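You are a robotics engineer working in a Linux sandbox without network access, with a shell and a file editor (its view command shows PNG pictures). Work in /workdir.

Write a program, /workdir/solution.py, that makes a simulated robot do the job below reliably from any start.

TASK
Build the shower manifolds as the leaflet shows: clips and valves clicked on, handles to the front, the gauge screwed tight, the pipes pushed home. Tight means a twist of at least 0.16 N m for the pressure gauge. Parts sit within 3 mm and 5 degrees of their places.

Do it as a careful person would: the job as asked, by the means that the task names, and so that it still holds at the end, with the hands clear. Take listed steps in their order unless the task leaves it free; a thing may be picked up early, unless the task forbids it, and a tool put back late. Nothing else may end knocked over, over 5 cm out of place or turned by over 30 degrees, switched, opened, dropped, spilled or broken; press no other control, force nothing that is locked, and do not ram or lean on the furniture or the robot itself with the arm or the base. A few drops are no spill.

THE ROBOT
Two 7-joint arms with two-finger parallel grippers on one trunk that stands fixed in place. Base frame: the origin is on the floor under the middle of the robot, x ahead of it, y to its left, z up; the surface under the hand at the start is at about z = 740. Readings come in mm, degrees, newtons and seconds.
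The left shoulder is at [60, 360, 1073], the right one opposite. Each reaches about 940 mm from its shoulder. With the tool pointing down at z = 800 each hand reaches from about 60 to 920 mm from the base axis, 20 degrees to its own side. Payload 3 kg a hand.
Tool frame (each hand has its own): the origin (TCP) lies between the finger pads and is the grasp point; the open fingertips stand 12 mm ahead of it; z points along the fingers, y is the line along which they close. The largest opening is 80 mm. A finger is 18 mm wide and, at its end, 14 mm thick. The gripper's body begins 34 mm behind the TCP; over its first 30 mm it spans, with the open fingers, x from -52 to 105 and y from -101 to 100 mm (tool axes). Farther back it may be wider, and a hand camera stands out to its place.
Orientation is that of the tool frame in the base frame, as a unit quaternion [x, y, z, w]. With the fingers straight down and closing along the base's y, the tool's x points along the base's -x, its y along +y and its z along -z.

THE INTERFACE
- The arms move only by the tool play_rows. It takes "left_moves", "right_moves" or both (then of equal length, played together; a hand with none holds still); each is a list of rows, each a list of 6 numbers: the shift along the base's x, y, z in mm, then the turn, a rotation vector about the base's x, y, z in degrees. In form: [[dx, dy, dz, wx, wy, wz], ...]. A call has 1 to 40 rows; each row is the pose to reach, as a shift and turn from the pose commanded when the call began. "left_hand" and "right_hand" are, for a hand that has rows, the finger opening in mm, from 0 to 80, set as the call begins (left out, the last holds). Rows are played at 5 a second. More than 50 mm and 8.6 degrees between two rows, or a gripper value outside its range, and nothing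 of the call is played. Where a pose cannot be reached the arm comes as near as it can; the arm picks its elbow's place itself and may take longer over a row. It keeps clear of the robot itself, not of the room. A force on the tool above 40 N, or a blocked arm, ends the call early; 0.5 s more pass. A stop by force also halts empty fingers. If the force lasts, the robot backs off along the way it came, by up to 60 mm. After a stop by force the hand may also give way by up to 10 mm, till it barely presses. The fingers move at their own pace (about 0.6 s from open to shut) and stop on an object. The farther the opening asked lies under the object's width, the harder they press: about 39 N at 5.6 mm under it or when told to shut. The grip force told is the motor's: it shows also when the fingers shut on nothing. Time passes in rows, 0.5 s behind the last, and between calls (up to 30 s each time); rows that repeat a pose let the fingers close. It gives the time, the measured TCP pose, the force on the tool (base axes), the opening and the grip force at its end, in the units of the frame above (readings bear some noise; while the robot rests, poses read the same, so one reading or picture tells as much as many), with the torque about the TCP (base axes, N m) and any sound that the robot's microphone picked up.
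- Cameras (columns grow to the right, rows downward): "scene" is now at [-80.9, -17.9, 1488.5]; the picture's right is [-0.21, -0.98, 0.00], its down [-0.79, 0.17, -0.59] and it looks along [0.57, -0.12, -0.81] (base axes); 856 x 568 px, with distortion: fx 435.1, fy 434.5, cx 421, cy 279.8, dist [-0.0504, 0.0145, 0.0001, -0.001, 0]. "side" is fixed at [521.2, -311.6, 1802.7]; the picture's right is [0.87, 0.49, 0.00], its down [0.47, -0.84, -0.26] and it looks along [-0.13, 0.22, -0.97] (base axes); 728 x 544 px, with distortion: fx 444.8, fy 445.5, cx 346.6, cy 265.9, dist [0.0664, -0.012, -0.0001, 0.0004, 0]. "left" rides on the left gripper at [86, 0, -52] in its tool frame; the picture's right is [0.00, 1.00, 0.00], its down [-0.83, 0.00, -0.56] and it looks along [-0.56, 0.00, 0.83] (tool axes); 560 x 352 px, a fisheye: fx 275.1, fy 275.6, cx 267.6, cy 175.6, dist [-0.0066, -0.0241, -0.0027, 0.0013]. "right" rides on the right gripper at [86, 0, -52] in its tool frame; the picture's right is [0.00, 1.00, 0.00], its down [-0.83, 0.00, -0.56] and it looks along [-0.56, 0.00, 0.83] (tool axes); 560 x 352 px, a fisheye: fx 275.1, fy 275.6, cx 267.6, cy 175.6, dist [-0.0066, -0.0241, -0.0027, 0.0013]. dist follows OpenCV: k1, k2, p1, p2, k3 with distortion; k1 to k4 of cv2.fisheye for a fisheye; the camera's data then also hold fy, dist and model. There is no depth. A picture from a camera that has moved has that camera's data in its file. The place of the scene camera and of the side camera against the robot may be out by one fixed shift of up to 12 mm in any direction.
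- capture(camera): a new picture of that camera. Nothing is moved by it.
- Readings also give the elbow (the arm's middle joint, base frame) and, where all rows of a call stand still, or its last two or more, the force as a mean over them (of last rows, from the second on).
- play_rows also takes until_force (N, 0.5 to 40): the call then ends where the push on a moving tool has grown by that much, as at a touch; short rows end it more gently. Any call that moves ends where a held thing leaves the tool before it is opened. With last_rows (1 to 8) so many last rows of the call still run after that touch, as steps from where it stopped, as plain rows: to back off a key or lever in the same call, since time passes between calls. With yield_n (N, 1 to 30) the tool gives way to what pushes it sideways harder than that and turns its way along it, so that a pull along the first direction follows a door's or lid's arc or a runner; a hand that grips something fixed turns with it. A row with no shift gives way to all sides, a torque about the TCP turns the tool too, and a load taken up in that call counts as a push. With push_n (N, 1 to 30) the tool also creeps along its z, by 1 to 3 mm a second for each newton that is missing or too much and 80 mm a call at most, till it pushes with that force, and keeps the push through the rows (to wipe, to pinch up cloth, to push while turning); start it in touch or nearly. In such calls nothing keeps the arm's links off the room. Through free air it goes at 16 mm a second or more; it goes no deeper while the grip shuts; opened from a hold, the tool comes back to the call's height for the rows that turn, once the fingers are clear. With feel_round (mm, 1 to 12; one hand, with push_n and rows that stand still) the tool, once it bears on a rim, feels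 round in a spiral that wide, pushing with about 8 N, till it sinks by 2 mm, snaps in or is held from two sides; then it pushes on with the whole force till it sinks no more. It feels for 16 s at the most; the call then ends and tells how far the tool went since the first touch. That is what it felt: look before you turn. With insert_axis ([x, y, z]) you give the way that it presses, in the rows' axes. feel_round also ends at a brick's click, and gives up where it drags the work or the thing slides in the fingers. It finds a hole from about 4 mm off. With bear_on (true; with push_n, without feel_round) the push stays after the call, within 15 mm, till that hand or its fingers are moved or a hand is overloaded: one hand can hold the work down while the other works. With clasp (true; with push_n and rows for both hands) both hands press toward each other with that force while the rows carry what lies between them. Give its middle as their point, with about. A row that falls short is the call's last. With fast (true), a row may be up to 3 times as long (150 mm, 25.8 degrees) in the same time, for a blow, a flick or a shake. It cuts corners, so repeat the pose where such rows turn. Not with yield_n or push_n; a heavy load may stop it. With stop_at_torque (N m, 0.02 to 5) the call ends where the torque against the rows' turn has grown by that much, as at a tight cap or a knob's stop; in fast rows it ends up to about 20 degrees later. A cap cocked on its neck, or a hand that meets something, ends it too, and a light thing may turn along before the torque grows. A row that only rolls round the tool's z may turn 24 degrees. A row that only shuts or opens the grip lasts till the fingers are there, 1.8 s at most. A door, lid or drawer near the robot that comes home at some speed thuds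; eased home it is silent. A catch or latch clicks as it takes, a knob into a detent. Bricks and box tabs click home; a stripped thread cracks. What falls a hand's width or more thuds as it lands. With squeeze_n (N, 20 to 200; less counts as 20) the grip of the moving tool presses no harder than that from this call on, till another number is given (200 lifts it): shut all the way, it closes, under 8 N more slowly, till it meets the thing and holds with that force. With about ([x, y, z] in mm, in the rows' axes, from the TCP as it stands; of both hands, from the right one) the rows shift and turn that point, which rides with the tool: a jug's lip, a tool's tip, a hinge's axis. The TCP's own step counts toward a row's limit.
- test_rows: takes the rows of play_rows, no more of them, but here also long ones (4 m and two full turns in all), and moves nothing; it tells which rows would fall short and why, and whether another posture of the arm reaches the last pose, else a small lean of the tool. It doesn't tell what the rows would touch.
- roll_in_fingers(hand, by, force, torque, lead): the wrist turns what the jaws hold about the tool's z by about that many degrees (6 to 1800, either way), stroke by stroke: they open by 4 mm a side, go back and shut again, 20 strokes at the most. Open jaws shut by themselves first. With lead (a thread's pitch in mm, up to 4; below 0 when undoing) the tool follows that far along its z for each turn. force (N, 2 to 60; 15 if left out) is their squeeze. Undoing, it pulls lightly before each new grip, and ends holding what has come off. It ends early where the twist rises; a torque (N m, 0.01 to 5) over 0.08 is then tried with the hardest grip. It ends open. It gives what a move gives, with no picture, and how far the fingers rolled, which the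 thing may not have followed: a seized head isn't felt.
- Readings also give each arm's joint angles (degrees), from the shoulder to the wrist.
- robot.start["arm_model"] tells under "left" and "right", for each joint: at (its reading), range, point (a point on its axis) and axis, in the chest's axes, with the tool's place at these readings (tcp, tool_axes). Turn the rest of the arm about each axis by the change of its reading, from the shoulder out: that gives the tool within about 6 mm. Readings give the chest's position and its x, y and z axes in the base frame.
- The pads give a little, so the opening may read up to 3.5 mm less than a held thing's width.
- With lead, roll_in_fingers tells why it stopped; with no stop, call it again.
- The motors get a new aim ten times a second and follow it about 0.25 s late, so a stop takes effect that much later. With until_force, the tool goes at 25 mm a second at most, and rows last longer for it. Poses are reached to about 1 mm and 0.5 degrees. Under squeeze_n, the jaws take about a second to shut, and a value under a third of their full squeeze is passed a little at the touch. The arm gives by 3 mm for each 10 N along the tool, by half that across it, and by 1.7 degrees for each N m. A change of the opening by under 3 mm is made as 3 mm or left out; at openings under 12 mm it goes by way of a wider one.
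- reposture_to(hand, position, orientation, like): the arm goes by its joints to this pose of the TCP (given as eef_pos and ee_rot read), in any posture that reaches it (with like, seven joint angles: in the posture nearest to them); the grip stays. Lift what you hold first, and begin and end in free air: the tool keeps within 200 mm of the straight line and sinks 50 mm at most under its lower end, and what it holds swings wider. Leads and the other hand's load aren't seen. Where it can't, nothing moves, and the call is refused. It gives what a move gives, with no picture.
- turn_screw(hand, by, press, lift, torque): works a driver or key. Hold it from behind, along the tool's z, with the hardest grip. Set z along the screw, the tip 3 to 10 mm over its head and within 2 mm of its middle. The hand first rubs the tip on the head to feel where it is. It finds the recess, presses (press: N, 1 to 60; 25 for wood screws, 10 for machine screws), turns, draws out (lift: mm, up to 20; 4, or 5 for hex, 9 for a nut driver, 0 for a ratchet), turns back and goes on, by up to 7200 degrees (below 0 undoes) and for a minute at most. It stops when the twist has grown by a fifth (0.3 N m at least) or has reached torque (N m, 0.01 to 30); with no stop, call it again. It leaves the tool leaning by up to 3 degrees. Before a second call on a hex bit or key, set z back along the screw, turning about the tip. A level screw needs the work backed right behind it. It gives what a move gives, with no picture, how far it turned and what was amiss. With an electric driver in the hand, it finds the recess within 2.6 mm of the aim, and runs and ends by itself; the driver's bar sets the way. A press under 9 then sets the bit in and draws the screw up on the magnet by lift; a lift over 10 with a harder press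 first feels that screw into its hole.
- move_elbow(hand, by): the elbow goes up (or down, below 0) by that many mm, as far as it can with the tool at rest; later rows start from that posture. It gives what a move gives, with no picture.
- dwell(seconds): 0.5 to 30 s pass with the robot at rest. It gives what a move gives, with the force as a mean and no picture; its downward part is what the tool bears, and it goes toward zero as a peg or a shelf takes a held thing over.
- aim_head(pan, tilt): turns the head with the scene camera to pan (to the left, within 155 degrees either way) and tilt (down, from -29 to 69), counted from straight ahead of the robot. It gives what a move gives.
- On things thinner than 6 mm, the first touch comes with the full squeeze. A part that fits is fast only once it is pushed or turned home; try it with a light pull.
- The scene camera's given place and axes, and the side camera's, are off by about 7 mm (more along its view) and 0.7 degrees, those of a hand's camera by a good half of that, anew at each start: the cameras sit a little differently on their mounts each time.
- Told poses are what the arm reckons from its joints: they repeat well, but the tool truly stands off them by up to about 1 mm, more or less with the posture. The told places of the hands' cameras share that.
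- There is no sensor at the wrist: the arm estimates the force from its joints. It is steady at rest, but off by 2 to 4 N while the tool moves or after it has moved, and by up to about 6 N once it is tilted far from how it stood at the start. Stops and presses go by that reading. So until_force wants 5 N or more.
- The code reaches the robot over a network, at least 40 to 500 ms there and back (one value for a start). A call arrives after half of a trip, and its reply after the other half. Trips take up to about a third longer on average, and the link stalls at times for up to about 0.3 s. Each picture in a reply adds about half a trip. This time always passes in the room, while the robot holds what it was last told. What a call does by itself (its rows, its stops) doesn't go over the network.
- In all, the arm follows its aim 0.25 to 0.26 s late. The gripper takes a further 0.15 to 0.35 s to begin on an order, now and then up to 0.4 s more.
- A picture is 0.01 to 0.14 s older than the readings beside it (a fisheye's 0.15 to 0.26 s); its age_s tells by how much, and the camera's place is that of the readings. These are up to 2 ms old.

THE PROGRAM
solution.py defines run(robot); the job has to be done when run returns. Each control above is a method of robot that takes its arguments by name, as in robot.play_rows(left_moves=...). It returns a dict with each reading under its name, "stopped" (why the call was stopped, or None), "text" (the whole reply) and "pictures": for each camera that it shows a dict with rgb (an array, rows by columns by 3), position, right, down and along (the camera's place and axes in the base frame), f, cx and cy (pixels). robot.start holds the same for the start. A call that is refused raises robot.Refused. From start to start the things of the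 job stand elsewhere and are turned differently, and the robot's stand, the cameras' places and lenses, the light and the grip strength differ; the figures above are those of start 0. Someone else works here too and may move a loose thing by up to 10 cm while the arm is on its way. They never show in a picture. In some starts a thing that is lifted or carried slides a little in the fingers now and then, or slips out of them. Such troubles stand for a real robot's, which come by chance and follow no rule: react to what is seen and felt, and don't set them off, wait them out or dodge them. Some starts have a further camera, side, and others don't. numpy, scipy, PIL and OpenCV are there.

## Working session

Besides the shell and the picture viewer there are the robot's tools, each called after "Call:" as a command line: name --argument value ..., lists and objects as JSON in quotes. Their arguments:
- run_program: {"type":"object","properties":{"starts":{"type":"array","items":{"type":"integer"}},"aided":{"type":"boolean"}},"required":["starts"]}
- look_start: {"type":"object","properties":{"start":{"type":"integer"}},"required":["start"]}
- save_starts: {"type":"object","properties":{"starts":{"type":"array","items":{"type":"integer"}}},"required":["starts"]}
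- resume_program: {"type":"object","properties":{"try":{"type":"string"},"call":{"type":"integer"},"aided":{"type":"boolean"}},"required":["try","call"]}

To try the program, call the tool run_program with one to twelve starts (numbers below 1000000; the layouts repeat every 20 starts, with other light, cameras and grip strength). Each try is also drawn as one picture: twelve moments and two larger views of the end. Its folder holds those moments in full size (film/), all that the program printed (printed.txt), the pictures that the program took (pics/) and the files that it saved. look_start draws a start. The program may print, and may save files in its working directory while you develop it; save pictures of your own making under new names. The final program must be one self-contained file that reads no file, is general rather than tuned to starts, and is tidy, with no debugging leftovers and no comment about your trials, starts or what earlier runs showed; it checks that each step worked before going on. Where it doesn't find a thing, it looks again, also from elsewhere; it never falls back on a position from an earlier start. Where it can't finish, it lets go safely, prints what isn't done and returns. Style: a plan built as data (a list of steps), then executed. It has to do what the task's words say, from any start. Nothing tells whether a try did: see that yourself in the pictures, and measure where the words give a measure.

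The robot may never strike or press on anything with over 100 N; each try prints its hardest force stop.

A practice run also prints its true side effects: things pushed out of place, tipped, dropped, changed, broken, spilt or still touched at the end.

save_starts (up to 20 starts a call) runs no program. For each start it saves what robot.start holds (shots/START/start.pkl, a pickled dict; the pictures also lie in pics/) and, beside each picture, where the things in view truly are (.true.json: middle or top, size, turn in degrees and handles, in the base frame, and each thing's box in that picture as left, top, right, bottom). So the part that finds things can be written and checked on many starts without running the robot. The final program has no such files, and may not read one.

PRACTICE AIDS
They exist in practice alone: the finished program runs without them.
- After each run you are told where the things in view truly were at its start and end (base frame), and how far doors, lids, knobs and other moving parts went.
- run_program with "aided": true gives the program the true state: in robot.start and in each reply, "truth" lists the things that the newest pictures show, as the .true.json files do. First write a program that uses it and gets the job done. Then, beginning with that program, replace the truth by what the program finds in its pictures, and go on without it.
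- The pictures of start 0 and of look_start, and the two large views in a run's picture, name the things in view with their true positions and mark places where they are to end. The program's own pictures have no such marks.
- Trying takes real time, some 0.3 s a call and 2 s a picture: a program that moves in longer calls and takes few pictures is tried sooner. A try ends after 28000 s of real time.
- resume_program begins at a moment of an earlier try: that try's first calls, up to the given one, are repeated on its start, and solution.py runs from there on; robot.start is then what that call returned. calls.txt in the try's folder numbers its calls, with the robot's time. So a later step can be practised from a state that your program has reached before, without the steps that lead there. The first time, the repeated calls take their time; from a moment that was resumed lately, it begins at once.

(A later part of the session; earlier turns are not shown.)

```bash
cd /workdir; cat src/e_find.py src/f_bench.py
```

```text
# ---------------------------------------------------------------- finding things

class Part:
    def __init__(self, kind, colour, pose, score=0.0):
        self.kind, self.colour, self.pose, self.score = kind, colour, pose, score
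        self.shape = SOLIDS[kind](colour)
        self.sort, self.step, self.confirmed, self.examined = (kind, colour), None, False, False

    @property
    def solids(self):
        return placed(self.shape, self.pose)

    @property
    def points(self):
        return self.pose(POINTS[self.kind])

    @property
    def middle(self):
        return self.pose(MIDDLE[self.kind])

    @property
    def lying(self):
        return abs(self.pose.R[2, 2]) < 0.7

    def __str__(self):
        return f"{self.colour} {self.kind}" if self.kind in ("manifold", "valve", "pipe") else self.kind


MIDDLE = {"manifold": (0, 0, 12), "clip": (0, 0, 18), "gauge": (0, 0, 30), "valve": (0, 0, 32), "pipe": (0, 0, 45)}


def ring(radius, z, n=8):
    return [(radius * np.cos(a), radius * np.sin(a), z) for a in np.arange(n) * 2 * np.pi / n]


# Points of a part that show its colour, and points next to them that do not.
PROBES = {
    "manifold": ([(x, 0, 14) for x in (-152, -138, -124)] + [(x, y, 22) for x in (-27.5, 27.5) for y in (-7, 7)],
                 [(x, 0, 22) for x in (-170, -100, -70, 0, 60)]),
    "dial": (ring(16, 45.8), ring(26, 45.8)),
    "case": (ring(19, 32), [(0, 0, 3)] + ring(34, 36, 4)),
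    "standing valve": (ring(10.3, 63.8, 12) + [(x, 0, z) for x in (-20, -24) for z in (47, 42, 36)], ring(17, 63.8)),
    "lying valve": ([p for z in (4, 15, 49, 60) for p in ring(8, z, 4)] + [(-23, 0, z) for z in (20, 26, 32, 38, 44)],
                    [(5, 0, 32), (0, 0, 32), (0, 0, -10), (0, 0, 74)]),
    "pipe": ([(0, 0, z) for z in range(4, 90, 9)], ring(14, 84, 4)),
}


def lattice(xs, ys, zs):
    return [(x, y, z) for x in xs for y in ys for z in zs]


# A clip has no colour to tell it by: points on the edges of its upper faces, in two sets with the direction across them.
LEGS, SIDES = (-25.9, -21.2, 21.2, 25.9), (-7.3, 7.3)
EDGE_PROBES = {
    "standing clip": ((lattice((-20, -10, 0, 10, 20), SIDES, [29.7]), EY), (lattice((-25.3, 25.3), (-3, 3), [29.7]), EX)),
    "lying clip": ((lattice((-16, -5, 5, 16), [7.3], (23.8, 29.7)), EZ), (lattice(LEGS, [7.3], (5, 12, 19)), EX)),
    "upturned clip": ((lattice((-12, 0, 12), SIDES, [23.8]), EY), (lattice(LEGS, (-3, 3), [0.3]), EX)),
    "clip on end": ((lattice([-25.9], SIDES, (5, 15, 25)), EY), (lattice([-25.9], (-3, 3), (0.3, 29.7)), EZ)),
}


def rest(kind, rotation):
    """The part turned by the rotation vector, its lowest point at height 0 and its middle over the origin."""
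    R = turn(rotation[0]) @ turn(rotation[1]) if len(rotation) == 2 else turn(rotation)
    depth = max(-s.pose.t[2] + (np.hypot(*s.pose.R[2, :2]) * s.half[0] + abs(s.pose.R[2, 2]) * s.half[2] if s.round
                                else np.abs(s.pose.R[2]) @ s.half) for s in placed(SOLIDS[kind]("red"), Pose(R=R)))
    middle = R @ MIDDLE[kind]
    return Pose((-middle[0], -middle[1], depth), R)


# The ways a part can rest: its pose, the turn about the vertical after which it looks the same, its probes.
RESTS = {
    "manifold": [(rest("manifold", (a, 0, 0)), 360, "manifold") for a in (0, 90, -90)],
    "clip": [(rest("clip", w), period, probes)
             for w, period, probes in (((0, 0, 0), 180, "standing clip"), ((90, 0, 0), 360, "lying clip"),
                                       ((180, 0, 0), 180, "upturned clip"), ((0, 90, 0), 360, "clip on end"))],
    "gauge": [(rest("gauge", (a, 0, 0)), period, probes)
              for a, period, probes in ((0, 0, "dial"), (180, 0, "case"), (90, 360, "case"), (61, 360, "dial"))],
    "valve": [(rest("valve", (0, 0, 0)), 360, "standing valve"),
              (rest("valve", ((90, 0, 0), (0, 0, 18))), 360, "lying valve")],
    "pipe": [(rest("pipe", (0, 0, 0)), 0, "pipe"), (rest("pipe", (90, 0, 0)), 180, "pipe")],
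}


def covered(view, solids):
    """The pixels that show these solids, or nothing of use."""
    height, width, _ = view.rgb.shape
    grid = np.stack(np.meshgrid(np.arange(0, width, 2), np.arange(0, height, 2)), -1) + 0.5
    hit = cast(solids, view.pose.t, view.rays(grid).reshape(-1, 3))[1].reshape(grid.shape[:2]) >= 0
    return np.kron(ndimage.binary_dilation(hit) | ~view.inside(grid, 1), np.ones((2, 2), bool))[:height, :width]


def colour_map(view, colour):
    """How much each pixel looks like the colour, from 0 to 1; NaN where the hand hides the room."""
    if colour not in view.maps:
        rgb = cv2.GaussianBlur(view.rgb, (0, 0), 0.7)
        r, g = rgb[..., 0], rgb[..., 1]
        if colour in ("white", "black"):
            light = likeness(colour, rgb)
            out = np.clip(1.6 * cv2.morphologyEx(light, cv2.MORPH_TOPHAT, np.ones((61, 61))) - 0.4, 0, 1)
            out *= np.clip((rgb.min(2) / (rgb.max(2) + 1) - 0.58) / 0.14, 0, 1)
        elif colour == "blue":
            out = np.clip(likeness(colour, rgb) - 0.8, 0, 1)
        elif colour == "cloth":
            out = np.clip(((r - g) / (r + g + 12) - 0.18) / 0.06, 0, 1)
        else:
            out = likeness(colour, rgb)
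        if "hidden" not in view.maps:
            view.maps["hidden"] = covered(view, view.blockers)
        view.maps[colour] = np.where(view.maps["hidden"], np.nan, out).astype(np.float32)
    return view.maps[colour]


class Grid:
    """A patch of the room, seen from above in level slices, with the known solids left out."""

    def __init__(self, views, centre, half, cell=2.0, known=()):
        self.views, self.cell, self.slices, self.slopes = views, cell, {}, {}
        self.masks = [np.where(covered(view, [*known, *view.blockers]), np.nan, 0).astype(np.float32) for view in views]
        axes = [c + np.arange(-h, h, cell) for c, h in zip(centre, half)]
        self.xy = np.stack(np.meshgrid(*axes, indexing="ij"), -1)

    def level_cut(self, images, z):
        points = np.dstack([self.xy, np.full(self.xy.shape[:2], z)])
        return [view.sample(view.project(points), image) for view, image in zip(self.views, images)]

    def seen(self, feature, z):
        """How much a feature shows at this height in each view: a colour, or an edge across a heading."""
        if isinstance(feature, str):
            return np.array(self.level_cut([colour_map(v, feature) + m for v, m in zip(self.views, self.masks)], z))
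        if z not in self.slopes:
            cuts = self.level_cut([shade(v.rgb) + m[..., None] for v, m in zip(self.views, self.masks)], z)
            self.slopes[z] = [np.array([cv2.Sobel(cut, -1, j, 1 - j) / 4 for cut in cuts]) for j in (0, 1)]
        (gx, gy), c, s = self.slopes[z], float(np.cos(np.radians(feature))), float(np.sin(np.radians(feature)))
        across, along = c * gx + s * gy, c * gy - s * gx
        return np.clip(np.hypot(across[..., 0], across[..., 1]) - np.hypot(along[..., 0], along[..., 1]), 0, 1)

    def agreed(self, feature, z):
        """The feature at this height as far as the views agree on it."""
        key = (feature, round(z / 3))
        if key not in self.slices:
            seen = self.seen(feature, 3.0 * key[1])
            count = (~np.isnan(seen)).sum(0)
            mean = np.nansum(seen, 0) / np.maximum(count, 1)
            least = np.nan_to_num(np.fmin.reduce(seen, 0))
            self.slices[key] = ((mean + least) / 2 * np.where(count < min(2, len(seen)), 0.8, 1)).astype(np.float32)
        return self.slices[key]

    def match(self, feature, points):
        """For each place of the origin, the mean of the feature at the points."""
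        total = np.zeros(self.xy.shape[:2], np.float32)
        n, m = total.shape
        for x, y, z in points:
            i, j = round(x / self.cell), round(y / self.cell)
            if abs(i) < n and abs(j) < m:
                total[max(0, -i):n - max(0, i), max(0, -j):m - max(0, j)] += \
                    self.agreed(feature, z)[max(0, i):n + min(0, i), max(0, j):m + min(0, j)]
        return total / len(points)

    def probe(self, probes, colour, pose):
        """For each place of the origin, how well the probes tell of a part at this pose."""
        if probes in EDGE_PROBES:
            a, b = (self.match(round(heading(pose.R @ across) / 18) % 10 * 18, pose(points))
                    for points, across in EDGE_PROBES[probes])
            return np.sqrt(a * b)
        shown, (on, off) = "white" if probes == "dial" else colour, PROBES[probes]
        return self.match(shown, pose(on)) - 0.6 * self.match(shown, pose(off))


def guesses(grid, kind, colour, floors, limit):
    """Likely poses of such parts, the best first. floors: for each height, where in the grid they may rest on it."""
    found = []
    for resting, period, probes in RESTS[kind]:
        best = np.zeros(grid.xy.shape[:2], np.float32)
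        choice, poses = np.zeros(best.shape, int), []
        for z, where in floors:
            for yaw in np.arange(0, period or 1, 3 if kind == "manifold" else 9):
                poses.append(level((0, 0, z), yaw) @ resting)
                score = where * grid.probe(probes, colour, poses[-1])
                choice[score > best] = len(poses) - 1
                best = np.maximum(best, score)
        peaks = np.argwhere((best > 0.33) & (best == ndimage.maximum_filter(best, 9)))
        last = []
        for i, j in sorted(peaks.tolist(), key=lambda p: -best[p[0], p[1]]):
            if len(last) < limit and all(np.hypot(i - a, j - b) > 5 for a, b in last):
                last.append((i, j))
                found.append((best[i, j], poses[choice[i, j]].shifted(vec(*grid.xy[i, j], 0))))
    return sorted(found, key=lambda f: -f[0])


def refine(part, views, others, shift=4.0, lift=2.0, lean=1.0, spin=6.0, reach=7):
    """The part's pose that best meets the views, and the share of its borders that show there; reach is in pixels."""
    centre = Pose(part.middle)
    local = centre.inv() @ part.pose

    def moved(x):
        return centre.nudged(x) @ local @ level((0, 0, 0), x[6])

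    def model(x):
        solids = placed(part.shape, moved(x))
        return [(v.pose, solids) for v in views]

    near, found = [s for s in others if s.distance(centre.t) < 220], []
    sigma = (shift, shift, lift, lean, lean, spin, 5.0 if part.kind == "valve" and part.lying else 0)
    for spans in ((reach, reach / 2 + 1, 3, 2), (3, 3, 2, 2))[:1 + (part.kind == "clip")]:
        x, share, count = fit(model, sigma, views, near, spans)
        found.append((moved(x), share * min(1.0, count / 40)))
    return max(found, key=lambda pair: pair[1])


def is_gone(part, views, others):
    """Whether the views have a clear sight of the part's place and do not show it there."""
    if sum(len(outline(v, part.solids, others + v.blockers, v.pose).u) for v in views) < 50:
        return False
    return refine(part, views, others)[1] < 0.4


def find_handle(valve, views, others):
    """The valve's pose, turned about its axis if the views show its handle clearly better elsewhere."""
    points = surface_points(valve.shape[-1:], 4.0)
    body = valve.solids[:3] + [s for s in others if s.colour == valve.colour and s.distance(valve.middle) < 220]

    def shown(yaw):
        total, handle = 0.0 if yaw else 10.0, (valve.pose @ level((0, 0, 0), yaw))(points)
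        for view in views:
            rays = unit(handle - view.pose.t)
            clear = cast(body, view.pose.t, rays)[1] < 0
            clear &= cast(near, view.pose.t, rays)[0] > np.linalg.norm(handle - view.pose.t, axis=1)
            if clear.any():
                total += np.nansum(view.sample(view.project(handle[clear]), colour_map(view, valve.colour)) - 0.45)
        return total

    near = [s for s in others if s.colour != "hand" and s.distance(valve.middle) < 120]
    return valve.pose @ level((0, 0, 0), max(range(0, 360, 10), key=shown))


def locate(part, views, others, **freedom):
    """Like refine, but a valve's handle is looked for all round it."""
    pose, share = refine(part, views, others, **freedom)
    if part.kind == "valve":
        turned = Part(part.kind, part.colour, pose)
        turned.pose = find_handle(turned, views, others)
        if turned.pose.gap(pose)[1] > 1:
            return max((pose, share), refine(turned, views, others, **freedom), key=lambda pair: pair[1])
    return pose, share


def tell_ends(valve, views, others):
    """The valve's pose, turned end for end if the views show its waist nearer to the other end."""
    centre = Pose(valve.middle)
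    local = centre.inv() @ valve.pose

    def model(x):
        solids = placed(valve_solids(valve.colour, 32 + x[6]), centre.nudged(x) @ local)
        return [(v.pose, solids) for v in views]

    x = fit(model, (1.5, 1.5, 1, 1, 1, 1.5, 1.5), views, others, (4, 3, 2, 2))[0]
    log("  waist", round(x[6], 2))  #DEV
    return centre.nudged(x) @ local @ (END_FOR_END if x[6] > 0 else Pose())


def settle(part, views, others):
    """Fits a part that rests on something: level if that meets the views, else leaning."""
    part.pose, share = locate(part, views, others, lift=0.6, lean=0.5)
    if share < 0.85:
        leaning, better = refine(part, views, others, lift=3.0, lean=6.0)
        if better > share + 0.06:
            part.pose, share = leaning, better - 0.03
    return share


def detect(views, centre, half, wanted, bench, least):
    """The parts of the wanted sorts, {(kind, colour): number}, that the views show in a patch of the room."""
    others = bench.solids()
    grid = Grid(views, centre, half, known=others)
    heights = bench.floor(np.dstack([grid.xy, grid.xy[..., 0]])).round(1)
    floors = [(z, ndimage.maximum_filter(heights == z, 15)) for z in np.unique(heights)]
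    rails = [(bench.table + TRAY_HEIGHT + RAIL, 1.0)]
    candidates = [(match, Part(kind, colour, pose)) for (kind, colour), number in wanted.items() for match, pose
                  in guesses(grid, kind, colour, floors + rails * (kind == "manifold"), number + 2)[:2 * number + 4]]
    found = []
    for needed in (0.75, (0.75 + least) / 2, least):
        def fits_in(part):
            taken = [s for p in found for s in p.solids] + [s for s in others if s.colour in RANK]
            return (sum(p.sort == part.sort for p in found) < wanted[part.sort] and clearance(part.points, taken) > -3
                    and clearance(np.array([s.pose.t for s in part.solids]), taken) > 0)

        for match, part in sorted(candidates, key=lambda c: -c[0]):
            if part not in found and fits_in(part):
                part.score = settle(part, views, others + [s for p in found for s in p.solids])
                part.match = match  #DEV
                if part.score > 0.85 and match > 0.55 and fits_in(part):
                    found.append(part)
        for _, part in sorted(candidates, key=lambda c: -c[1].score - 0.3 * c[0]):
            if part not in found and part.score > needed and fits_in(part):
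                found.append(part)
        candidates = [c for c in candidates if c[1].score > 0.25]
    return found


# ---------------------------------------------------------------- the table and what is on it

STOCK = {"left": {("manifold", "red"): 1, ("manifold", "blue"): 1, ("clip", "white"): 4},
         "right": {("gauge", "black"): 1, ("valve", "red"): 2, ("valve", "blue"): 3,
                   ("pipe", "red"): 2, ("pipe", "blue"): 3}}
PEGS = [(x, y) for x in (-110, -30, 45, 120) for y in (75, 0, -75) if x < 100 or y >= 0]
FITTING_POINTS = {"left": surface_points([box("wood", (x - 5, x + 5), (-30, 105), (0, RAIL)) for x in (-56, 84)], 3.0),
                  "right": surface_points([rod("wood", 5.5, (0, 13), 2, (x, y, 0)) for x, y in PEGS], 3.0)}


def rim(half, margin, step=12.0):
    """Points round a rectangle about the origin that is wider by the margin."""
    a, b = vec(*half) + margin
    return ([(x, s * b, 0) for x in np.arange(-a, a, step) for s in (-1, 1)]
            + [(s * a, y, 0) for y in np.arange(-b, b, step) for s in (-1, 1)])


def best_place(grid, z, yaws, score):
    """The level pose at which score(turned pose), a map over the grid, is highest, and that score."""
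    maps = np.array([score(level((0, 0, z), yaw)) for yaw in yaws])
    k, i, j = np.unravel_index(np.argmax(maps), maps.shape)
    return level((*grid.xy[i, j], z), yaws[k]), float(maps[k, i, j])


def spot_plate(views, centre, half, z):
    """The plate's rough pose from its red and blue patches."""
    grid = Grid(views, centre, half, 3.0)
    inside, outside = rim((30, 20), -4) + rim((30, 20), -12), rim((30, 20), 5)

    def score(pose):
        maps = [grid.match(colour, pose(vec(x, 145, 0) + inside)) - grid.match(colour, pose(vec(x, 145, 0) + outside))
                for colour, x in ROW_X.items()]
        return np.minimum(*maps) + 0.2 * np.maximum(*maps)

    return best_place(grid, z, np.arange(-20, 21, 2), score)


def spot_tray(views, near, z):
    """A tray's pose from its four edges."""
    grid = Grid(views, near, TRAY + 130)
    ends = lattice((-TRAY[0], TRAY[0]), range(-105, 106, 10), [0])
    sides = lattice(range(-155, 156, 10), (-TRAY[1], TRAY[1]), [0])
    return best_place(grid, z, range(-10, 11), lambda pose: np.sqrt(grid.match(0, pose(ends)) * grid.match(90, pose(sides))))


def cloth_points(views, centre, half, floor):
    """Points that fill the room which cloth takes up in all the views."""
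    grid = Grid(views, centre, half, 6.0)
    for view in views:
        mask = np.nan_to_num(colour_map(view, "cloth")) > 0.5
        mask = ndimage.binary_fill_holes(ndimage.binary_closing(ndimage.binary_opening(mask), iterations=6))
        view.maps["heap"] = np.where(view.maps["hidden"], np.nan, mask).astype(np.float32)
    points = []
    for z in np.arange(floor + 15, floor + 170, 6):
        seen = grid.seen("heap", z)
        full = ((seen > 0.5).sum(0) >= 2) & ~(seen <= 0.5).any(0)
        points += [(x, y, z) for x, y in grid.xy[ndimage.binary_opening(full)]]
    return np.array(points).reshape(-1, 3)


class Bench:
    """What is known of the things on the table."""

    def __init__(self, plate):
        self.plate, self.trays, self.clutter = plate, {}, np.zeros((0, 3))
        self.loose, self.mounted = [], {}

    @property
    def table(self):
        return self.plate.t[2] - BOARD

    def parts(self, *without):
        return [p for p in self.loose + list(self.mounted.values()) if p not in without]

    def missing(self):
        """How many parts of each sort are not accounted for."""
        return Counter(STOCK["left"]) + Counter(STOCK["right"]) - Counter(p.sort for p in self.parts())

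    def seat(self, step):
        return (self.mounted[step.base].pose if step.base else self.plate) @ step.seat

    def boards(self):
        return [(self.plate, vec(110, 170))] + [(pose, TRAY) for pose in self.trays.values()]

    def floor(self, points):
        """The height of the table, the plate or a tray under each point."""
        z = np.full(np.shape(points)[:-1], self.table)
        for pose, half in self.boards():
            z = np.where((np.abs(pose.inv()(points)[..., :2]) < half).all(-1), pose.t[2], z)
        return z

    def solids(self, *without):
        """All that may hide a part from a camera."""
        return placed(PLATE[2:], self.plate) + [s for p in self.parts(*without) for s in p.solids]

    def obstacles(self, *without):
        """Points on all that a hand must keep clear of."""
        points = [self.clutter, self.plate(PLATE_POINTS)]
        points += [pose(FITTING_POINTS[side]) for side, pose in self.trays.items()]
        points += [pose(rim(half, 0, 4.0)) for pose, half in self.boards()]
        return np.vstack(points + [p.points for p in self.parts(*without)])

    def keep_out_behind(self, pose, depth, ys):
        """Keeps the hands off the leaflet, which leans back behind the work."""
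        self.clutter = np.vstack([self.clutter, pose([(depth + 0.4 * z, y, z) for y in np.arange(*ys, 9)
                                                      for z in range(0, 300, 9)])])
```

```bash
cd /workdir; cat src/g_move.py src/h_survey.py
```

```text
# ---------------------------------------------------------------- moving about

MARGIN = 14.0


class Space:
    """The room that one hand has, with the part that it holds."""

    def __init__(self, bench, points):
        self.bench, self.points = bench, points

    def room(self, solids, far=25.0):
        """The least gap between the solids and anything else."""
        corners = np.vstack([s.corners() for s in solids])
        lo, hi = corners.min(0) - far, corners.max(0) + far
        near = self.points[self.points[:, 2] > lo[2]]
        near = near[((near > lo) & (near < hi)).all(1)]
        gap = min(far, float((corners[:, 2] - self.bench.floor(corners)).min()) + 3)
        return clearance(near, solids, gap) if len(near) else gap


def outfit(pose, opening, part=None, grip=None):
    """The solids of a hand at a pose, with those of the part in it."""
    return placed(hand_solids(opening), pose) + (placed(part.shape, pose @ grip) if part else [])


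def raised(pose, height):
    return Pose((pose.t[0], pose.t[1], max(height, pose.t[2])), pose.R)


def facing(yaw, tilt=0.0):
    """A tool that points down, turned by yaw and leaning by tilt with its camera up."""
    return turn(yaw * EZ) @ turn(tilt * EY) @ DOWN


class Crew:
    """The robot with its two arms at the bench."""

    def __init__(self, robot):
        self.robot, self.bench = robot, None
        self.arms = {side: Arm(robot, side) for side in ("left", "right")}
        self.done, self.sought, self.failed = set(), None, []

    def other(self, arm):
        return self.arms["left" if arm.side == "right" else "right"]

    def nearest(self, point):
        return self.arms["left" if point[1] > 0 else "right"]

    def forget(self, part):
        """Takes the part off the bench's lists; if it was mounted, its step is to be done again."""
        if part.step:
            del self.bench.mounted[part.step.name]
            self.done.discard(part.step.name)
            part.step = None
        else:
            self.bench.loose.remove(part)

    def space(self, arm):
        mate = self.other(arm)
        hand = surface_points(outfit(mate.pose, mate.opening, mate.part, mate.grip), 9.0)
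        return Space(self.bench, np.vstack([self.bench.obstacles(), hand]))

    def park(self, arm):
        x, y, _ = self.bench.plate.t
        aside = Pose((np.clip(x - 30, 430, 520), y + 470 * arm.outward, self.bench.table + 250), DOWN)
        if arm.goal.gap(aside)[0] > 30:
            self.fly(arm, aside)

    def travel(self, arm, target, opening=None):
        """Goes to the target, with the other hand out of the way unless it holds something."""
        if not self.other(arm).part:
            self.park(self.other(arm))
        self.sought = (arm, target)
        self.fly(arm, target, opening)

    def fly(self, arm, target, opening=None):
        """Up as far as needed, across and down to the target; if need be by a detour, on which the posture may change."""
        space, start, width = self.space(arm), arm.goal, max(arm.opening, opening or 0)

        def leg(a, b):
            for height in np.arange(max(a.t[2], b.t[2]), self.bench.table + 460, 15):
                ends = [raised(a, height), raised(b, height)]
                if all(space.room(outfit(p, width, arm.part, arm.grip), MARGIN) >= MARGIN for p in arm.path(ends, 18, 9)):
                    return ends
            raise Trouble(f"no free way for the {arm.side} hand")

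        def pruned(*poses):
            return [p for before, p in zip((arm.goal, *poses), poses) if max(p.gap(before)) > 0.5] or poses[-1:]

        route = pruned(*leg(start, target), target)
        if not arm.can_follow(*route):
            first, second = arm.at_ease(start), arm.at_ease(target)
            out, across, back = leg(start, first), leg(first, second), leg(second, target)
            route = pruned(*out, *across, *back, target)
            if not arm.can_follow(*route):
                height = max(across[0].t[2] + 60, self.bench.table + 280)
                arm.move(*pruned(*out, raised(first, height)))
                if arm.pose.t[2] < height - 40:
                    raise Trouble(f"the {arm.side} arm does not come up")
                arm.reposture(raised(second, height))
                route = pruned(*back, target)
        why = arm.move(*route, opening=opening)
        if why == "short" and arm.pose.gap(target)[0] < 25:
            why = arm.move(target)
        if why:
            raise Trouble(f"the {arm.side} arm stopped on its way ({why})")

    def glance(self, arm, spot, distance, yaw, tilt):
        """A picture of the spot; yaw counts toward the robot's middle."""
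        space = Space(self.bench, self.bench.obstacles())
        for farther, more in ((0, 0), (0, 12), (0, -12), (60, 0), (0, 24), (60, 12), (60, -12)):
            pose = arm.viewpoint(spot, distance + farther, -arm.outward * yaw, tilt + more)
            if arm.kin.solve(pose) is not None and space.room(outfit(pose, 80)) > 15:
                self.travel(arm, pose, opening=80)
                return [arm.look()]
        log("  no viewpoint", spot, distance, yaw, tilt)  #DEV
        return []

    def look_round(self, arm, spot, ways):
        return [view for way in ways for view in self.glance(arm, spot, *way)]


# ---------------------------------------------------------------- looking the work over

PLATE_VIEWS = ((260, 0, 15), (230, 45, 5), (210, 90, 0), (260, 90, 28), (230, -45, 10))
TRAY_VIEWS = ((290, 0, 12), (290, 45, 22), (280, 90, 10))
SEARCH_VIEWS = ((260, -30, 25), (260, 30, 8), (250, 90, 25))
HEAP_VIEWS = ((330, 90, 30), (300, 90, -5), (320, 30, 10))


def find_plate(crew):
    """The plate's rough place, from the head's camera."""
    robot = crew.robot
    picture = robot.start["pictures"]["scene"]
    for pan, tilt in ((-10, 52), (10, 48), (-30, 48), (-10, 38)):
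        view = View(picture)
        plate, score = spot_plate([view], (500, -50), (350, 550), 740 + BOARD)
        x, share, _ = fit(lambda x: [(view.pose, placed(PLATE, plate.nudged(x)))], (8, 8, 0, 0, 0, 4), [view])
        if score > 0.8 and share > 0.4:
            return plate.nudged(x)
        for arm in crew.arms.values():
            arm.move(raised(arm.goal, 1080), Pose((430, 520 * arm.outward, 1080), DOWN))
        robot.aim_head(pan=pan, tilt=tilt)
        picture = robot.capture(camera="scene")["pictures"]["scene"]
    raise Trouble("the mounting plate is not to be seen")


def calibrate(crew, arm):
    """Finds from pictures of the plate and the fingers how the camera sits on the hand; gives the plate's pose."""
    plate = crew.bench.plate
    views = crew.look_round(arm, plate((0, 20, 0)), PLATE_VIEWS)
    bare = [View(v.picture) for v in views]
    plate = spot_plate(views[:1], plate.t[:2], (160, 230), plate.t[2])[0]
    x = fit(lambda x: [(views[0].pose, placed(PLATE, plate.nudged(x)))], (8, 8, 0, 0, 0, 4), views[:1], spans=(12, 8, 5))[0]
    plate, mount = plate.nudged(x), Pose()
    for wobble, spans in ((0, (14, 10, 7, 5)), (0.3, (4, 3, 2))):
        def model(x):
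            cameras = [v.told @ mount.nudged(x[6:12]) for v in views]
            solids = placed(PLATE, plate.nudged(x[:6]))
            return ([(c.shifted(d), solids) for c, d in zip(cameras, x[12:].reshape(-1, 3))]
                    + [(c, placed(pad_solids(80), v.tool)) for c, v in zip(cameras, views)])

        sigma = [9, 9, 4, 0.1, 0.1, 2, 4, 4, 4, 0.5, 0.5, 0.5] + [wobble] * 3 * len(views)
        x, share, _ = fit(model, sigma, views + bare, spans=spans)
        plate, mount = plate.nudged(x[:6]), mount.nudged(x[6:12])
        log("  calibrate", arm.side, round(share, 2), plate.t, rotvec(plate.R), mount.t, rotvec(mount.R), x[12:])  #DEV
    if len(views) < 3 or share < 0.6:
        raise Trouble(f"the {arm.side} camera does not make out the plate")
    arm.mount = mount
    return plate


def survey_tray(crew, arm):
    bench = crew.bench
    near = bench.plate((-10, 325 * arm.outward, 0))
    views = crew.look_round(arm, near + 25 * EZ, TRAY_VIEWS)
    tray, score = spot_tray(views, near[:2], bench.table + TRAY_HEIGHT)
    log("  tray", arm.side, tray.t, round(heading(tray.R[:, 0]), 1), round(score, 2))  #DEV
    if score > 0.4:
        bench.trays[arm.side] = tray
    else:
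        tray = Pose(near, bench.plate.R)
    bench.loose += detect(views, tray.t[:2], TRAY + 55, STOCK[arm.side], bench, 0.55)
    if arm.side == "left":
        behind = tray((TRAY[0] + 50, -30, 20))
        views += crew.look_round(arm, behind, HEAP_VIEWS)
        bench.clutter = np.vstack([bench.clutter, cloth_points(views, tray((TRAY[0] + 110, 0, 0))[:2], (130, 240), bench.table)])
    else:
        bench.keep_out_behind(tray, TRAY[0] + 15, (-60, 160))


def survey(crew, _step):
    """Learns where the plate, the trays and the parts are."""
    left, right = crew.arms["left"], crew.arms["right"]
    bench = crew.bench = Bench(find_plate(crew))
    bench.keep_out_behind(bench.plate, 175, (-260, 140))
    bench.plate = calibrate(crew, right)
    survey_tray(crew, right)
    shift = bench.plate.t - calibrate(crew, left).t
    left.shift, left.bias = left.shift + shift, left.bias + shift
    survey_tray(crew, left)
    for part in bench.loose: log("  found", part, part.middle, part.pose.R[2], round(part.score, 2))  #DEV


def take_stock(crew, where):
    """Looks for parts that have gone from their places: first round a point, then all over the table."""
    bench = crew.bench
    spots = [bench.plate((x, y, 0)) for x in (0, -170, 190) for y in (0, 320, -320)]
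    spots = sorted(spots, key=lambda s: np.linalg.norm(s - where) + 2 * abs(bench.plate.inv()(s)[0]))
    spots += sorted((bench.plate((0, y, 0)) for y in (560, -560)), key=lambda s: np.linalg.norm(s - where))
    for spot, ways in [(where, TRAY_VIEWS)] + [(s, SEARCH_VIEWS) for s in spots]:
        spot = vec(spot[0], spot[1], bench.table + 30)
        views = crew.look_round(crew.nearest(spot), spot, ways)
        if not views:
            continue
        for part in bench.parts():
            if np.abs(part.middle - spot)[:2].max() < 170 and is_gone(part, views, bench.solids(part)):
                log("  gone", part, part.middle)  #DEV
                crew.forget(part)
        found = detect(views, spot[:2], (210, 210), bench.missing(), bench, 0.6) if bench.missing() else []
        for part in found:
            part.confirmed = True
            log("  found", part, part.middle, part.pose.R[2], round(part.score, 2))  #DEV
        bench.loose += found
        if not bench.missing():
            return
```

```bash
cd /workdir; cat src/i_hold.py src/j_handle.py
```

```text
# ---------------------------------------------------------------- choosing grips

ENOUGH, LEAST = 6.0, 1.5
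ROUND = range(0, 360, 15)
LEANS = (0, 12, -12, 24)


def crowding(gap):
    """What it costs to work with no more than this gap."""
    return 6 * (ENOUGH - min(gap, ENOUGH)) if gap >= LEAST else np.inf


class Hold:
    """A way to hold a part: the tool's pose in the part's frame and the width between the pads."""

    def __init__(self, tool, width, cost=0.0):
        self.tool, self.width, self.cost = tool, width, cost
        self.opening = min(width + 13, 80) if width else 0


def usable(kind, holds):
    """Those of the holds in which the open hand keeps clear of the part itself."""
    for hold in holds:
        hold.cost += crowding(clearance(hold.tool.inv()(POINTS[kind]), hand_solids(hold.opening), ENOUGH) + 1.5)
    return [hold for hold in holds if hold.cost < np.inf]


def from_above(at, width, yaws, leans=LEANS):
    return [Hold(Pose(at, facing(yaw, lean)), width, abs(lean)) for yaw in yaws for lean in leans]


MOUNTING_HOLDS = {kind: usable(kind, holds) for kind, holds in {
    "manifold": from_above((-14, 0, 19), 24, (0, 180), (0, 10, -10)),
    "clip": from_above((0, 0, 28), 51, (90, -90)),
    "gauge": from_above((0, 0, 37), 50, ROUND, (0,)),
    "valve": from_above((0, 0, 58), 25.4, ROUND),
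    "pipe": from_above((0, 0, 78), 15.5, ROUND)}.items()}

# Where else the pads can take a part: a point, the line along which they close (None: any across its axis), width, cost.
PINCHES = {
    "manifold": [((-14, 0, 12), EY, 24, 0), ((-14, 0, 12), EZ, 24, 0)],
    "clip": [((0, 0, 3), EX, 51, 0), ((0, 0, 18), EX, 51, 0), ((0, 0, 26), EY, 15.4, 5), ((0, 0, 27.4), EZ, 4.8, 10)]
    + [((x, 0, z), line, width, 15) for x in (-23.4, 23.4) for z, line, width in ((12, EX, 3.9), (3, EY, 15.4))],
    "gauge": [((0, 0, 11), None, 21, 0), ((0, 0, 36), None, 50, 0)],
    "valve": [((0, 0, 2), None, 25.4, 0), ((0, 0, 61), None, 25.4, 0), ((0, 0, 32), EZ, 64, 5),
              ((-7.9, 0, 32), EX, 38.6, 20)],
    "pipe": [((0, 0, z), None, 15.5, 0) for z in (12, 30, 45, 60, 78)],
}

# The other poses, in a part's own frame, in which it looks the same; FREE_TURNING parts do at any turn as well.
GUISES = {"manifold": [Pose()], "clip": [Pose(), level((0, 0, 0), 180)], "gauge": [Pose()],
          "valve": [Pose()], "pipe": [Pose(), Pose((0, 0, 90), turn(180 * EX))]}
FREE_TURNING = ("gauge", "pipe")


def upright_guises(kind):
    if kind in FREE_TURNING:
        return [level((0, 0, 0), yaw) for yaw in range(0, 360, 30)]
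    return [guise for guise in GUISES[kind] if guise.R[2, 2] > 0]


def lacking(tool, width, bench):
    """How much higher the tool has to be for its fingertips to clear the floor."""
    tips = tool([(x, side * (width / 2 + y), 12) for x in (-9, 9) for side in (-1, 1) for y in (0, 18)])
    return max((bench.floor(tips) + 1 - tips[:, 2]).max(), 0)


def resting_holds(kind, pose, bench):
    """The holds from above that a part offers as it rests, with the fingertips off the floor."""
    holds, axis = [], pose.R[:, 2]
    for point, line, width, cost in PINCHES[kind]:
        if line is not None:
            lines = [(pose.R @ line, 0)]
        elif abs(axis[2]) > 0.9:
            lines = [(pose.R @ turn(yaw * EZ) @ EX, 0) for yaw in range(0, 180, 20)]
        else:
            lines = [(turn(roll * axis) @ unit(np.cross(axis, EZ)), abs(roll)) for roll in (0, 10, -10)]
        for y, roll in [(side * y, roll) for y, roll in lines for side in (-1, 1) if abs(y[2]) < 0.5]:
            z = unit(y[2] * y - EZ)
            for lean in LEANS + (-24, 36):
                tool = Pose(pose(point), np.column_stack([np.cross(y, z), y, z]) @ turn(lean * EY))
                lack = lacking(tool, width, bench)
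                if lack < 7.5:
                    holds.append(Hold(pose.inv() @ tool.shifted(lack * EZ), width, cost + abs(lean) + 2 * roll + lack))
    return usable(kind, holds)


def nearest_rest(kind, up):
    """The resting pose in which this direction of the part comes nearest to pointing up."""
    turns = upright_guises(kind) if kind in FREE_TURNING else [Pose()]
    guises = GUISES[kind] + [END_FOR_END] * (kind == "valve")
    return max((resting @ guise @ spin for resting, _, _ in RESTS[kind] for guise in guises for spin in turns),
               key=lambda pose: pose.R[2] @ up)


def backed(tool, distance):
    return tool.shifted(-distance * tool.R[:, 2])


def passing(tool, opening, solids):
    """The least gap to the solids while the hand comes straight in to the pose, or leaves it."""
    points = surface_points(outfit(tool, opening), 6.0)
    return min(clearance(points - back * tool.R[:, 2], solids, ENOUGH) for back in (0, 12, 24, 36, 48))


def cheapest(options, surcharge):
    """Of (estimate, option) pairs the one that costs least with its surcharge: (cost, option)."""
    best = (np.inf, None)
    for estimate, option in sorted(options, key=lambda pair: pair[0]):
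        if estimate >= best[0]:
            break
        cost = estimate + surcharge(option)
        if cost < best[0]:
            best = (cost, option)
    return best


# A hand in a hold on a part that is at a pose.
Stance = namedtuple("Stance", "arm pose hold")
# How a part gets from one stance to another; if two hands share the work, they meet with the part at that pose.
Way = namedtuple("Way", "cost part start end meeting")


class Planner:
    """Finds ways to move one part among the others."""

    def __init__(self, crew, part, *without):
        self.crew, self.bench, self.part, self.known = crew, crew.bench, part, {}
        self.space = Space(self.bench, self.bench.obstacles(part, *without))

    def estimate(self, stance):
        """The cost of a stance as far as it is quickly told: a lean, a twisted wrist, the other arm's side."""
        arm, tool = stance.arm, stance.pose @ stance.hold.tool
        across = (self.bench.plate.t[1] - tool.t[1]) * arm.outward
        if across > 300 or tool.R[2, 2] > -0.7:
            return np.inf
        yaw = abs(wrap(heading(-tool.R[:, 0]) + 25 * arm.outward))
        return stance.hold.cost + 0.05 * yaw + 0.3 * max(yaw - 100, 0) + 0.3 * max(across - 130, 0)

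    def judge(self, stance):
        """The rest of its cost: want of room or reach, and having failed there before."""
        arm, tool = stance.arm, stance.pose @ stance.hold.tool
        cost = crowding(self.space.room(outfit(tool, stance.hold.opening), ENOUGH))
        for up in (0, 60, 110):
            pose = arm.kin.eased(tool.shifted(up * EZ))
            joints = arm.kin.solve(pose, 2.0) if cost < np.inf and (up or pose.gap(tool)[1] < 0.5) else None
            if joints is None:
                return np.inf
            cost += max(joints[3] - 163, 0) + max(30 - joints[3], 0) / 2 + pose.gap(tool)[1]
        gaps = [pose.gap(tool) for who, pose in self.crew.failed if who is arm]
        return cost + 25 * sum(distance < 70 and turned < 20 for distance, turned in gaps)

    def surcharge(self, stances):
        total = 0.0
        for stance in stances:
            if total < np.inf and stance not in self.known:
                self.known[stance] = self.judge(stance)
            total += self.known.get(stance, 0.0)
        return total

    def best(self, stances, count=1):
        """The few cheapest of the stances that work, as (cost, stance)."""
        options, chosen = [(self.estimate(stance), stance) for stance in stances], []
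        while len(chosen) < count:
            cost, stance = cheapest(options, lambda s: self.surcharge([s]))
            if stance is None:
                break
            chosen.append((cost, stance))
            options = [option for option in options if option[1] is not stance]
        return chosen

    def direct(self, pose, seats):
        """One hand takes the part as it is to be mounted."""
        starts = [Stance(arm, pose @ guise, hold) for guise in GUISES[self.part.kind]
                  for arm in self.crew.arms.values() for hold in MOUNTING_HOLDS[self.part.kind]]
        options = [(first + self.estimate(end), (start, end)) for start in starts
                   if (first := self.estimate(start)) < np.inf for end in [start._replace(pose=s) for s in seats]]
        cost, stances = cheapest(options, self.surcharge)
        return Way(cost, self.part, *stances, None) if stances else None

    def handed_on(self, pose, seats):
        """One hand takes the part as it lies, and the other takes it over as it is to be mounted."""
        kind = self.part.kind
        for arm in sorted(self.crew.arms.values(), key=lambda a: (self.bench.plate.t[1] - pose.t[1]) * a.outward):
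            starts = [Stance(arm, guise, hold) for guise in [pose @ g for g in GUISES[kind] if g.R[2, 2] < 0] + [pose]
                      for hold in resting_holds(kind, guise, self.bench)
                      if np.linalg.norm(hold.tool.t - MOUNTING_HOLDS[kind][0].tool.t) > 23 and hold.tool.R[2, 0] < 0.5]
            starts = self.best(starts, 4)
            ends = [Stance(self.crew.other(arm), seat, hold) for seat in seats for hold in MOUNTING_HOLDS[kind]]
            ends = self.best(ends, 8) if starts else []
            pairs = [(first + second, start, end) for first, start in starts for second, end in ends]
            for cost, start, end in sorted(pairs, key=lambda pair: pair[0]):
                meeting = self.meeting(start, end)
                if meeting:
                    return Way(cost + 100, self.part, start, end, meeting)
        return None

    def meeting(self, *stances):
        """A pose of the part in the air at which both hands can hold it, or None."""
        left, right = sorted(stances, key=lambda stance: stance.arm.side)
        hands = [outfit(stance.hold.tool, stance.hold.opening) for stance in (left, right)]
        for moving, holding in ((left.hold, right.hold), (right.hold, left.hold)):
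            if passing(moving.tool, moving.opening, outfit(holding.tool, holding.width)) < 3:
                return None
        a, b = left.hold.tool.R[:, 2], right.hold.tool.R[:, 2]
        y = unit(b - a)
        up = -(a + b) if angle(a, b) < 160 else left.hold.tool.R[:, 0]
        x = unit(np.cross(y, up))
        frame = np.array([x, y, np.cross(x, y)])
        for roll, pitch in ((0, 0), (15, 0), (-15, 0), (0, -25), (0, -60), (0, 25), (0, -90), (0, 90), (0, 180)):
            R = turn(pitch * EY) @ turn(roll * EX) @ frame
            for height in (130, 160, 190, 230, 270):
                for spot in ((470, 0), (470, -90), (470, 90)):
                    pose = Pose(vec(*spot, self.bench.table + height) - R @ MIDDLE[self.part.kind], R)
                    if (all(self.space.room(placed(hand, pose), 22) >= 22 for hand in hands)
                            and all(s.arm.kin.solve(backed(pose @ s.hold.tool, back), 12) is not None
                                    for s in stances for back in (0, 60))):
                        return pose
        return None

    def to_seat(self, pose, seats):
        return self.direct(pose, seats) or self.handed_on(pose, seats)

    def free_spots(self, avoid):
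        """Level places on the trays and the plate with room about them, as (cost, point)."""
        bench, points = self.bench, self.space.points
        spots = [tray((x, y, 0)) for tray in bench.trays.values() for x in range(-120, 121, 15) for y in range(-75, 76, 15)]
        spots = np.array(spots + [bench.plate((x, -142, 0)) for x in (-60, 0, 60)])
        low, tall = (cKDTree(points[points[:, 2] > bench.table + z, :2]).query(spots[:, :2])[0] for z in (14, 45))
        costs = 0.05 * np.linalg.norm(spots - self.part.middle, axis=1) + 2 * np.maximum(45 - low, 0)
        costs += 0.3 * np.maximum(120 - tall, 0)
        chosen = []
        for cost, spot in sorted(zip(costs, spots), key=lambda pair: pair[0]):
            if (len(chosen) < 12 and all(np.linalg.norm(spot - other) > 40 for _, other in chosen)
                    and (avoid is None or np.linalg.norm((spot - avoid)[:2]) > 140)):
                chosen.append((cost, spot))
        return chosen

    def put_aside(self, starts, seats=None, avoid=None, worst=30.0):
        """From one of the (cost, stance) pairs to a free spot: one from which it gets to a seat, or one far from a point."""
        options, spots = [], self.free_spots(avoid)
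        for first, start in starts:
            resting = nearest_rest(self.part.kind, -start.hold.tool.R[:, 2])
            lack = lacking(Pose(spots[0][1]) @ resting @ start.hold.tool, start.hold.width, self.bench)
            for second, spot in spots:
                ends = [start._replace(pose=level(spot + lack * EZ, yaw) @ resting) for yaw in range(0, 360, 30)]
                options += [(first + second + self.estimate(end), (start, end)) for end in ends]
        for cost, (start, end) in sorted(options, key=lambda pair: pair[0])[:300]:
            if (cost < np.inf and self.space.room(placed(self.part.shape, end.pose.shifted(3 * EZ)), ENOUGH) > 5
                    and self.surcharge([end]) < worst and (seats is None or self.to_seat(end.pose, seats))):
                return Way(cost, self.part, start, end, None)
        return None

    def aside(self, seats=None, avoid=None):
        """A way to move the part from where it rests to a free spot."""
        kind, pose = self.part.kind, self.part.pose
        holds = resting_holds(kind, pose, self.bench) + MOUNTING_HOLDS[kind]
        return self.put_aside(self.best([Stance(a, pose, h) for a in self.crew.arms.values() for h in holds], 3), seats, avoid)


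def making_room(crew, parts, seats):
    """A way to shift one of the parts, or else a neighbour that hems it in, so that it can be mounted afterwards."""
    for part in parts:
        way = Planner(crew, part).aside(seats)
        if way:
            return way
    pairs = [(np.linalg.norm((other.middle - part.middle)[:2]), part, other)
             for part in parts for other in crew.bench.loose if other is not part]
    pairs = [pair[1:] for pair in sorted(pairs, key=lambda pair: pair[0]) if pair[0] < 140]
    freeing = (pair for pair in pairs if Planner(crew, *pair).to_seat(pair[0].pose, seats))
    for candidates in (freeing, pairs):
        for part, other in candidates:
            way = Planner(crew, other).aside(avoid=part.middle)
            if way:
                return way
    raise Lost(f"no hand can get at a {parts[0]}", parts[0].middle)


# ---------------------------------------------------------------- taking and holding

def hover(part, tool):
    """The tool's pose, raised till the fingertips are well over the part."""
    return raised(tool, max(part.points[:, 2].max() + 26, tool.t[2] + 30))


def close_in(arm, part, approach, tool):
    """Brings the open fingers round the part."""
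    if arm.move(approach, tool, step=8, until_force=9) and arm.pose.gap(tool)[0] > 3:
        arm.withdraw(approach.t - arm.pose.t)
        raise Lost(f"the fingers met something on their way to the {part}", part.middle)


def examine(crew, valve):
    """Looks at a lying valve from close by and square to its axis, to tell its ends apart."""
    arm, others = crew.nearest(valve.middle), crew.bench.solids(valve)
    yaw = wrap(-arm.outward * heading(valve.pose.R[:, 2]) + 60, 180) + 30
    views = crew.look_round(arm, valve.middle, [(175, yaw, tilt) for tilt in (5, 30)])
    valve.examined = True
    if views:
        share = settle(valve, views, others)
        log("  examine", round(share, 2), valve.middle, valve.pose.R[2])  #DEV
        if share < 0.5:
            crew.forget(valve)
            raise Lost(f"the {valve} is not where it was", valve.middle)
        valve.pose = tell_ends(valve, views, others)


def pick(crew, part, stance):
    """Looks closely at a loose part and lifts it. Leaves it and tells so if it is turned otherwise than was thought."""
    (arm, part.pose, hold), bench = stance, crew.bench
    crew.travel(arm, hover(part, part.pose @ hold.tool), opening=hold.opening)
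    views = [arm.look()]
    pose, share = locate(part, views, bench.solids(part), shift=3, lift=0.4, lean=0.4, spin=3, reach=8)
    log("  pick", part, round(share, 2), pose(MIDDLE[part.kind]) - part.middle, rotvec(pose.R @ part.pose.R.T), "hold", hold.tool.t, rotvec(hold.tool.R), round(hold.cost))  #DEV
    if share < (0.4 if part.confirmed else 0.52):
        crew.forget(part)
        raise Lost(f"the {part} is not where it was", part.middle)
    part.pose, tool = pose, pose @ hold.tool
    if pose.gap(stance.pose)[1] > 12:
        return False
    for other in bench.loose:
        near = other is not part and np.linalg.norm(other.middle - part.middle) < 130
        if near and not other.confirmed and is_gone(other, views, bench.solids(other)):
            crew.forget(other)
            raise Lost(f"a {other} is not where it was", other.middle)
    if Space(bench, bench.obstacles(part)).room(outfit(tool, hold.opening), ENOUGH) < 0:
        raise Trouble(f"the {part} lies too close to something for that grip")
    close_in(arm, part, hover(part, tool), tool)
    arm.take(part, hold)
    crew.forget(part)
    if arm.move(tool.shifted(32 * EZ), step=12) not in (None, "short"):
        arm.release()
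        arm.withdraw(50 * EZ)
        raise Lost(f"the {part} did not come up", part.middle)
    return True


def likely_slides(view, part, tool, grip, others):
    """The shifts and tilts between the pads of the tool, as six numbers each, at which the part's borders show best."""
    steps = np.arange(-15, 15.1, 1.5)
    shifts, found = vec(*[(x, 0, z) for x in steps for z in steps]), []
    for tilt in np.arange(-36, 36.1, 2):
        borders = outline(view, placed(part.shape, tool @ Pose(R=turn(tilt * EY)) @ grip), others + view.blockers, view.pose, 7)
        if len(borders.u) > 12:
            pixels, across = view.project(borders.points[:, None] + shifts @ tool.R.T), 2.5 * borders.normal[:, None]
            shown = contrast(borders.inner, view.sample(pixels - across), view.sample(pixels + across))
            score = (shown * view.inside(pixels)).mean(0)
            found.append((score.max(), vec(*shifts[score.argmax()], 0, tilt, 0)))
    return [slide for _, slide in sorted(found, key=lambda pair: -pair[0])[:5]]


def check_grip(arm, view, others):
    """Finds from the picture how the part sits in the fingers, unless it shows end on. Tells whether it has slid."""
    part, doubt = arm.part, arm.doubt
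    if part.kind in ("valve", "pipe") and angle(arm.grip.R[:, 2] * np.sign(arm.grip.R[0, 2]), CAMERA.t) < 35:
        return False
    down = -view.tool.R[2] * vec(1, 0, 1) if view.tool.R[2, 2] < -0.7 else EZ

    def moved(x):
        return Pose().nudged(x[:6]).shifted(x[7] * down) @ arm.grip @ level((0, 0, 0), x[6])

    def fitted(play, tilt, sag, spans, start=np.zeros(8)):
        sigma = (play, 0.2 * doubt, play, 0.15, tilt, 0.4, {"valve": 4.0, "clip": 1.2}.get(part.kind, 0), sag)
        x, share, count = fit(lambda x: [(view.pose, placed(part.shape, view.tool @ moved(x)))], sigma, [view], others,
                              spans, bloom=float(part.kind != "clip"), start=start)
        return share * min(1.0, count / 30), x

    def best(fits):
        return max(fits, key=lambda pair: pair[0])

    share, x = best(fitted(0.6 * doubt, 0.5 * doubt, 0, spans) for spans in ((3, 3, 2), (8, 5, 3, 2)))
    log("  grip", round(share, 2), x)  #DEV
    starts = [x] + [vec(*slide, 0, 0) for slide in (likely_slides(view, part, view.tool, arm.grip, []) if share < 0.8 else [])]
    for play, tilt in ((0.6 * doubt, 0.5 * doubt), (0.6 * doubt, 10), (6, 10)):
        better, slid = best(fitted(play, tilt, 10, (6, 4, 3, 2), start) for start in starts)
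        log("  loose", round(better, 2), slid)  #DEV
        distance, turned = moved(slid).gap(moved(x))
        if better > max(share + 0.07, 0.55) and (distance > 1.5 or turned > 2):
            share, x = better, slid
    grip = moved(x) if share > 0.4 else arm.grip
    distance, turned = grip.gap(arm.grip)
    arm.grip, arm.doubt = grip, 1.0
    return distance > 5 or turned > 6


def watch_grip(holder, view):
    """Finds from the other hand's picture how the part sits in the holder's fingers. Gives the share of it that shows."""
    part, hand = holder.part, placed(hand_solids(holder.opening, 1.5), holder.goal)

    def fitted(grip):
        part.pose = holder.goal @ grip
        return refine(part, [view], hand, shift=2, lift=2, lean=2, spin=2, reach=12)

    pose, share = fitted(holder.grip)
    log("  meet", round(share, 2), part.pose.inv()(pose.t), rotvec(part.pose.R.T @ pose.R))  #DEV
    for slide in likely_slides(view, part, holder.goal, holder.grip, hand) if share < 0.7 else []:
        slid, better = fitted(Pose().nudged(slide) @ holder.grip)
        if better > max(share + 0.05, 0.6):
            pose, share = slid, better
            log("  slid", round(share, 2), (holder.goal.inv() @ pose).t - holder.grip.t, rotvec((holder.goal.inv() @ pose).R @ holder.grip.R.T))  #DEV
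    if share > 0.4:
        holder.grip = holder.goal.inv() @ pose
    return share


def hand_over(crew, giver, stance, meeting):
    """The other hand takes the part over in the air."""
    (taker, _, hold), part = stance, giver.part
    crew.travel(giver, meeting @ giver.grip.inv())
    if check_grip(giver, giver.look(), []):
        giver.move(meeting @ giver.grip.inv(), step=15)
    crew.travel(taker, backed(giver.goal @ giver.grip @ hold.tool, 45), opening=hold.opening)
    if watch_grip(giver, taker.look()) < 0.4:
        raise Trouble(f"the {taker.side} hand does not see the {part} in the other")
    part.pose = giver.goal @ giver.grip
    tool = part.pose @ hold.tool
    if passing(tool, hold.opening, outfit(giver.goal, giver.opening)) < 0:
        raise Trouble(f"the {part} has slid too far to be handed over")
    close_in(taker, part, backed(tool, 35), tool)
    taker.take(part, hold, doubt=2.5)
    giver.release()
    giver.withdraw(-60 * giver.goal.R[:, 2])


def set_down(crew, stance):
    """Puts the held part down gently."""
    (arm, pose, hold), bench = stance, crew.bench
    part, tool = arm.part, pose @ hold.tool
    crew.travel(arm, tool.shifted(32 * EZ))
    check_grip(arm, arm.look(), bench.solids())
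    righted = pose @ arm.grip.inv()
    righted = righted.shifted(lacking(righted, hold.width, bench) * EZ)
    if righted.gap(tool)[1] < 25 and Space(bench, bench.obstacles()).room(outfit(righted, hold.opening), ENOUGH) > 0:
        tool = righted
    arm.move(tool.shifted(22 * EZ), tool.shifted(-5 * EZ), step=4, until_force=6)
    arm.release()
    part.pose, part.confirmed = pose, False
    part.pose = pose.shifted((bench.floor(part.points).max() - part.points[:, 2].min()) * EZ)
    bench.loose.append(part)
    arm.withdraw(45 * EZ)


def put_away(crew, arm):
    """Frees the hand of what it holds."""
    arm.part.pose = arm.pose @ arm.grip
    planner = Planner(crew, arm.part)
    for worst in (30.0, 1000.0):
        for hold in (Hold(arm.grip.inv(), arm.hold.width), arm.hold):
            way = planner.put_aside([(0.0, Stance(arm, arm.part.pose, hold))], worst=worst)
            if way:
                return set_down(crew, way.end)
    raise Trouble(f"there is no place to put the {arm.part} down")


def choose_way(crew, parts, seats):
    """The best way to bring one of the parts onto a seat, or None."""
    planners = [Planner(crew, part) for part in parts]
    ways = [way for p in planners if (way := p.direct(p.part.pose, seats))]
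    for part in [] if ways else parts:
        if part.kind == "valve" and part.lying and not part.examined:
            examine(crew, part)
    ways = ways or [way for p in planners if (way := p.handed_on(p.part.pose, seats))]
    return min(ways, key=lambda way: way.cost, default=None)


def fetch(crew, step):
    """Gets a part for the step into a hand, held as it is mounted. Gives the stance in which that is done."""
    seats = [crew.bench.seat(step) @ guise for guise in upright_guises(step.sort[0])]
    for _ in range(8):
        parts = [part for part in crew.bench.loose if part.sort == step.sort]
        if not parts:
            raise Lost(f"no part for the {step.name} is in sight", seats[0].t)
        onward = choose_way(crew, parts, seats)
        way = onward or making_room(crew, parts, seats)
        log("  way", "mount" if onward else "ASIDE", way.part, round(way.cost), way.start.arm.side, way.end.arm.side, way.part.middle, way.end.pose.t, way.meeting and way.meeting.t)  #DEV
        if pick(crew, way.part, way.start):
            if way.meeting:
                hand_over(crew, way.start.arm, way.end, way.meeting)
            if onward:
                return way.end
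            set_down(crew, way.end)
    raise Trouble(f"no part for the {step.name} can be got at")
```

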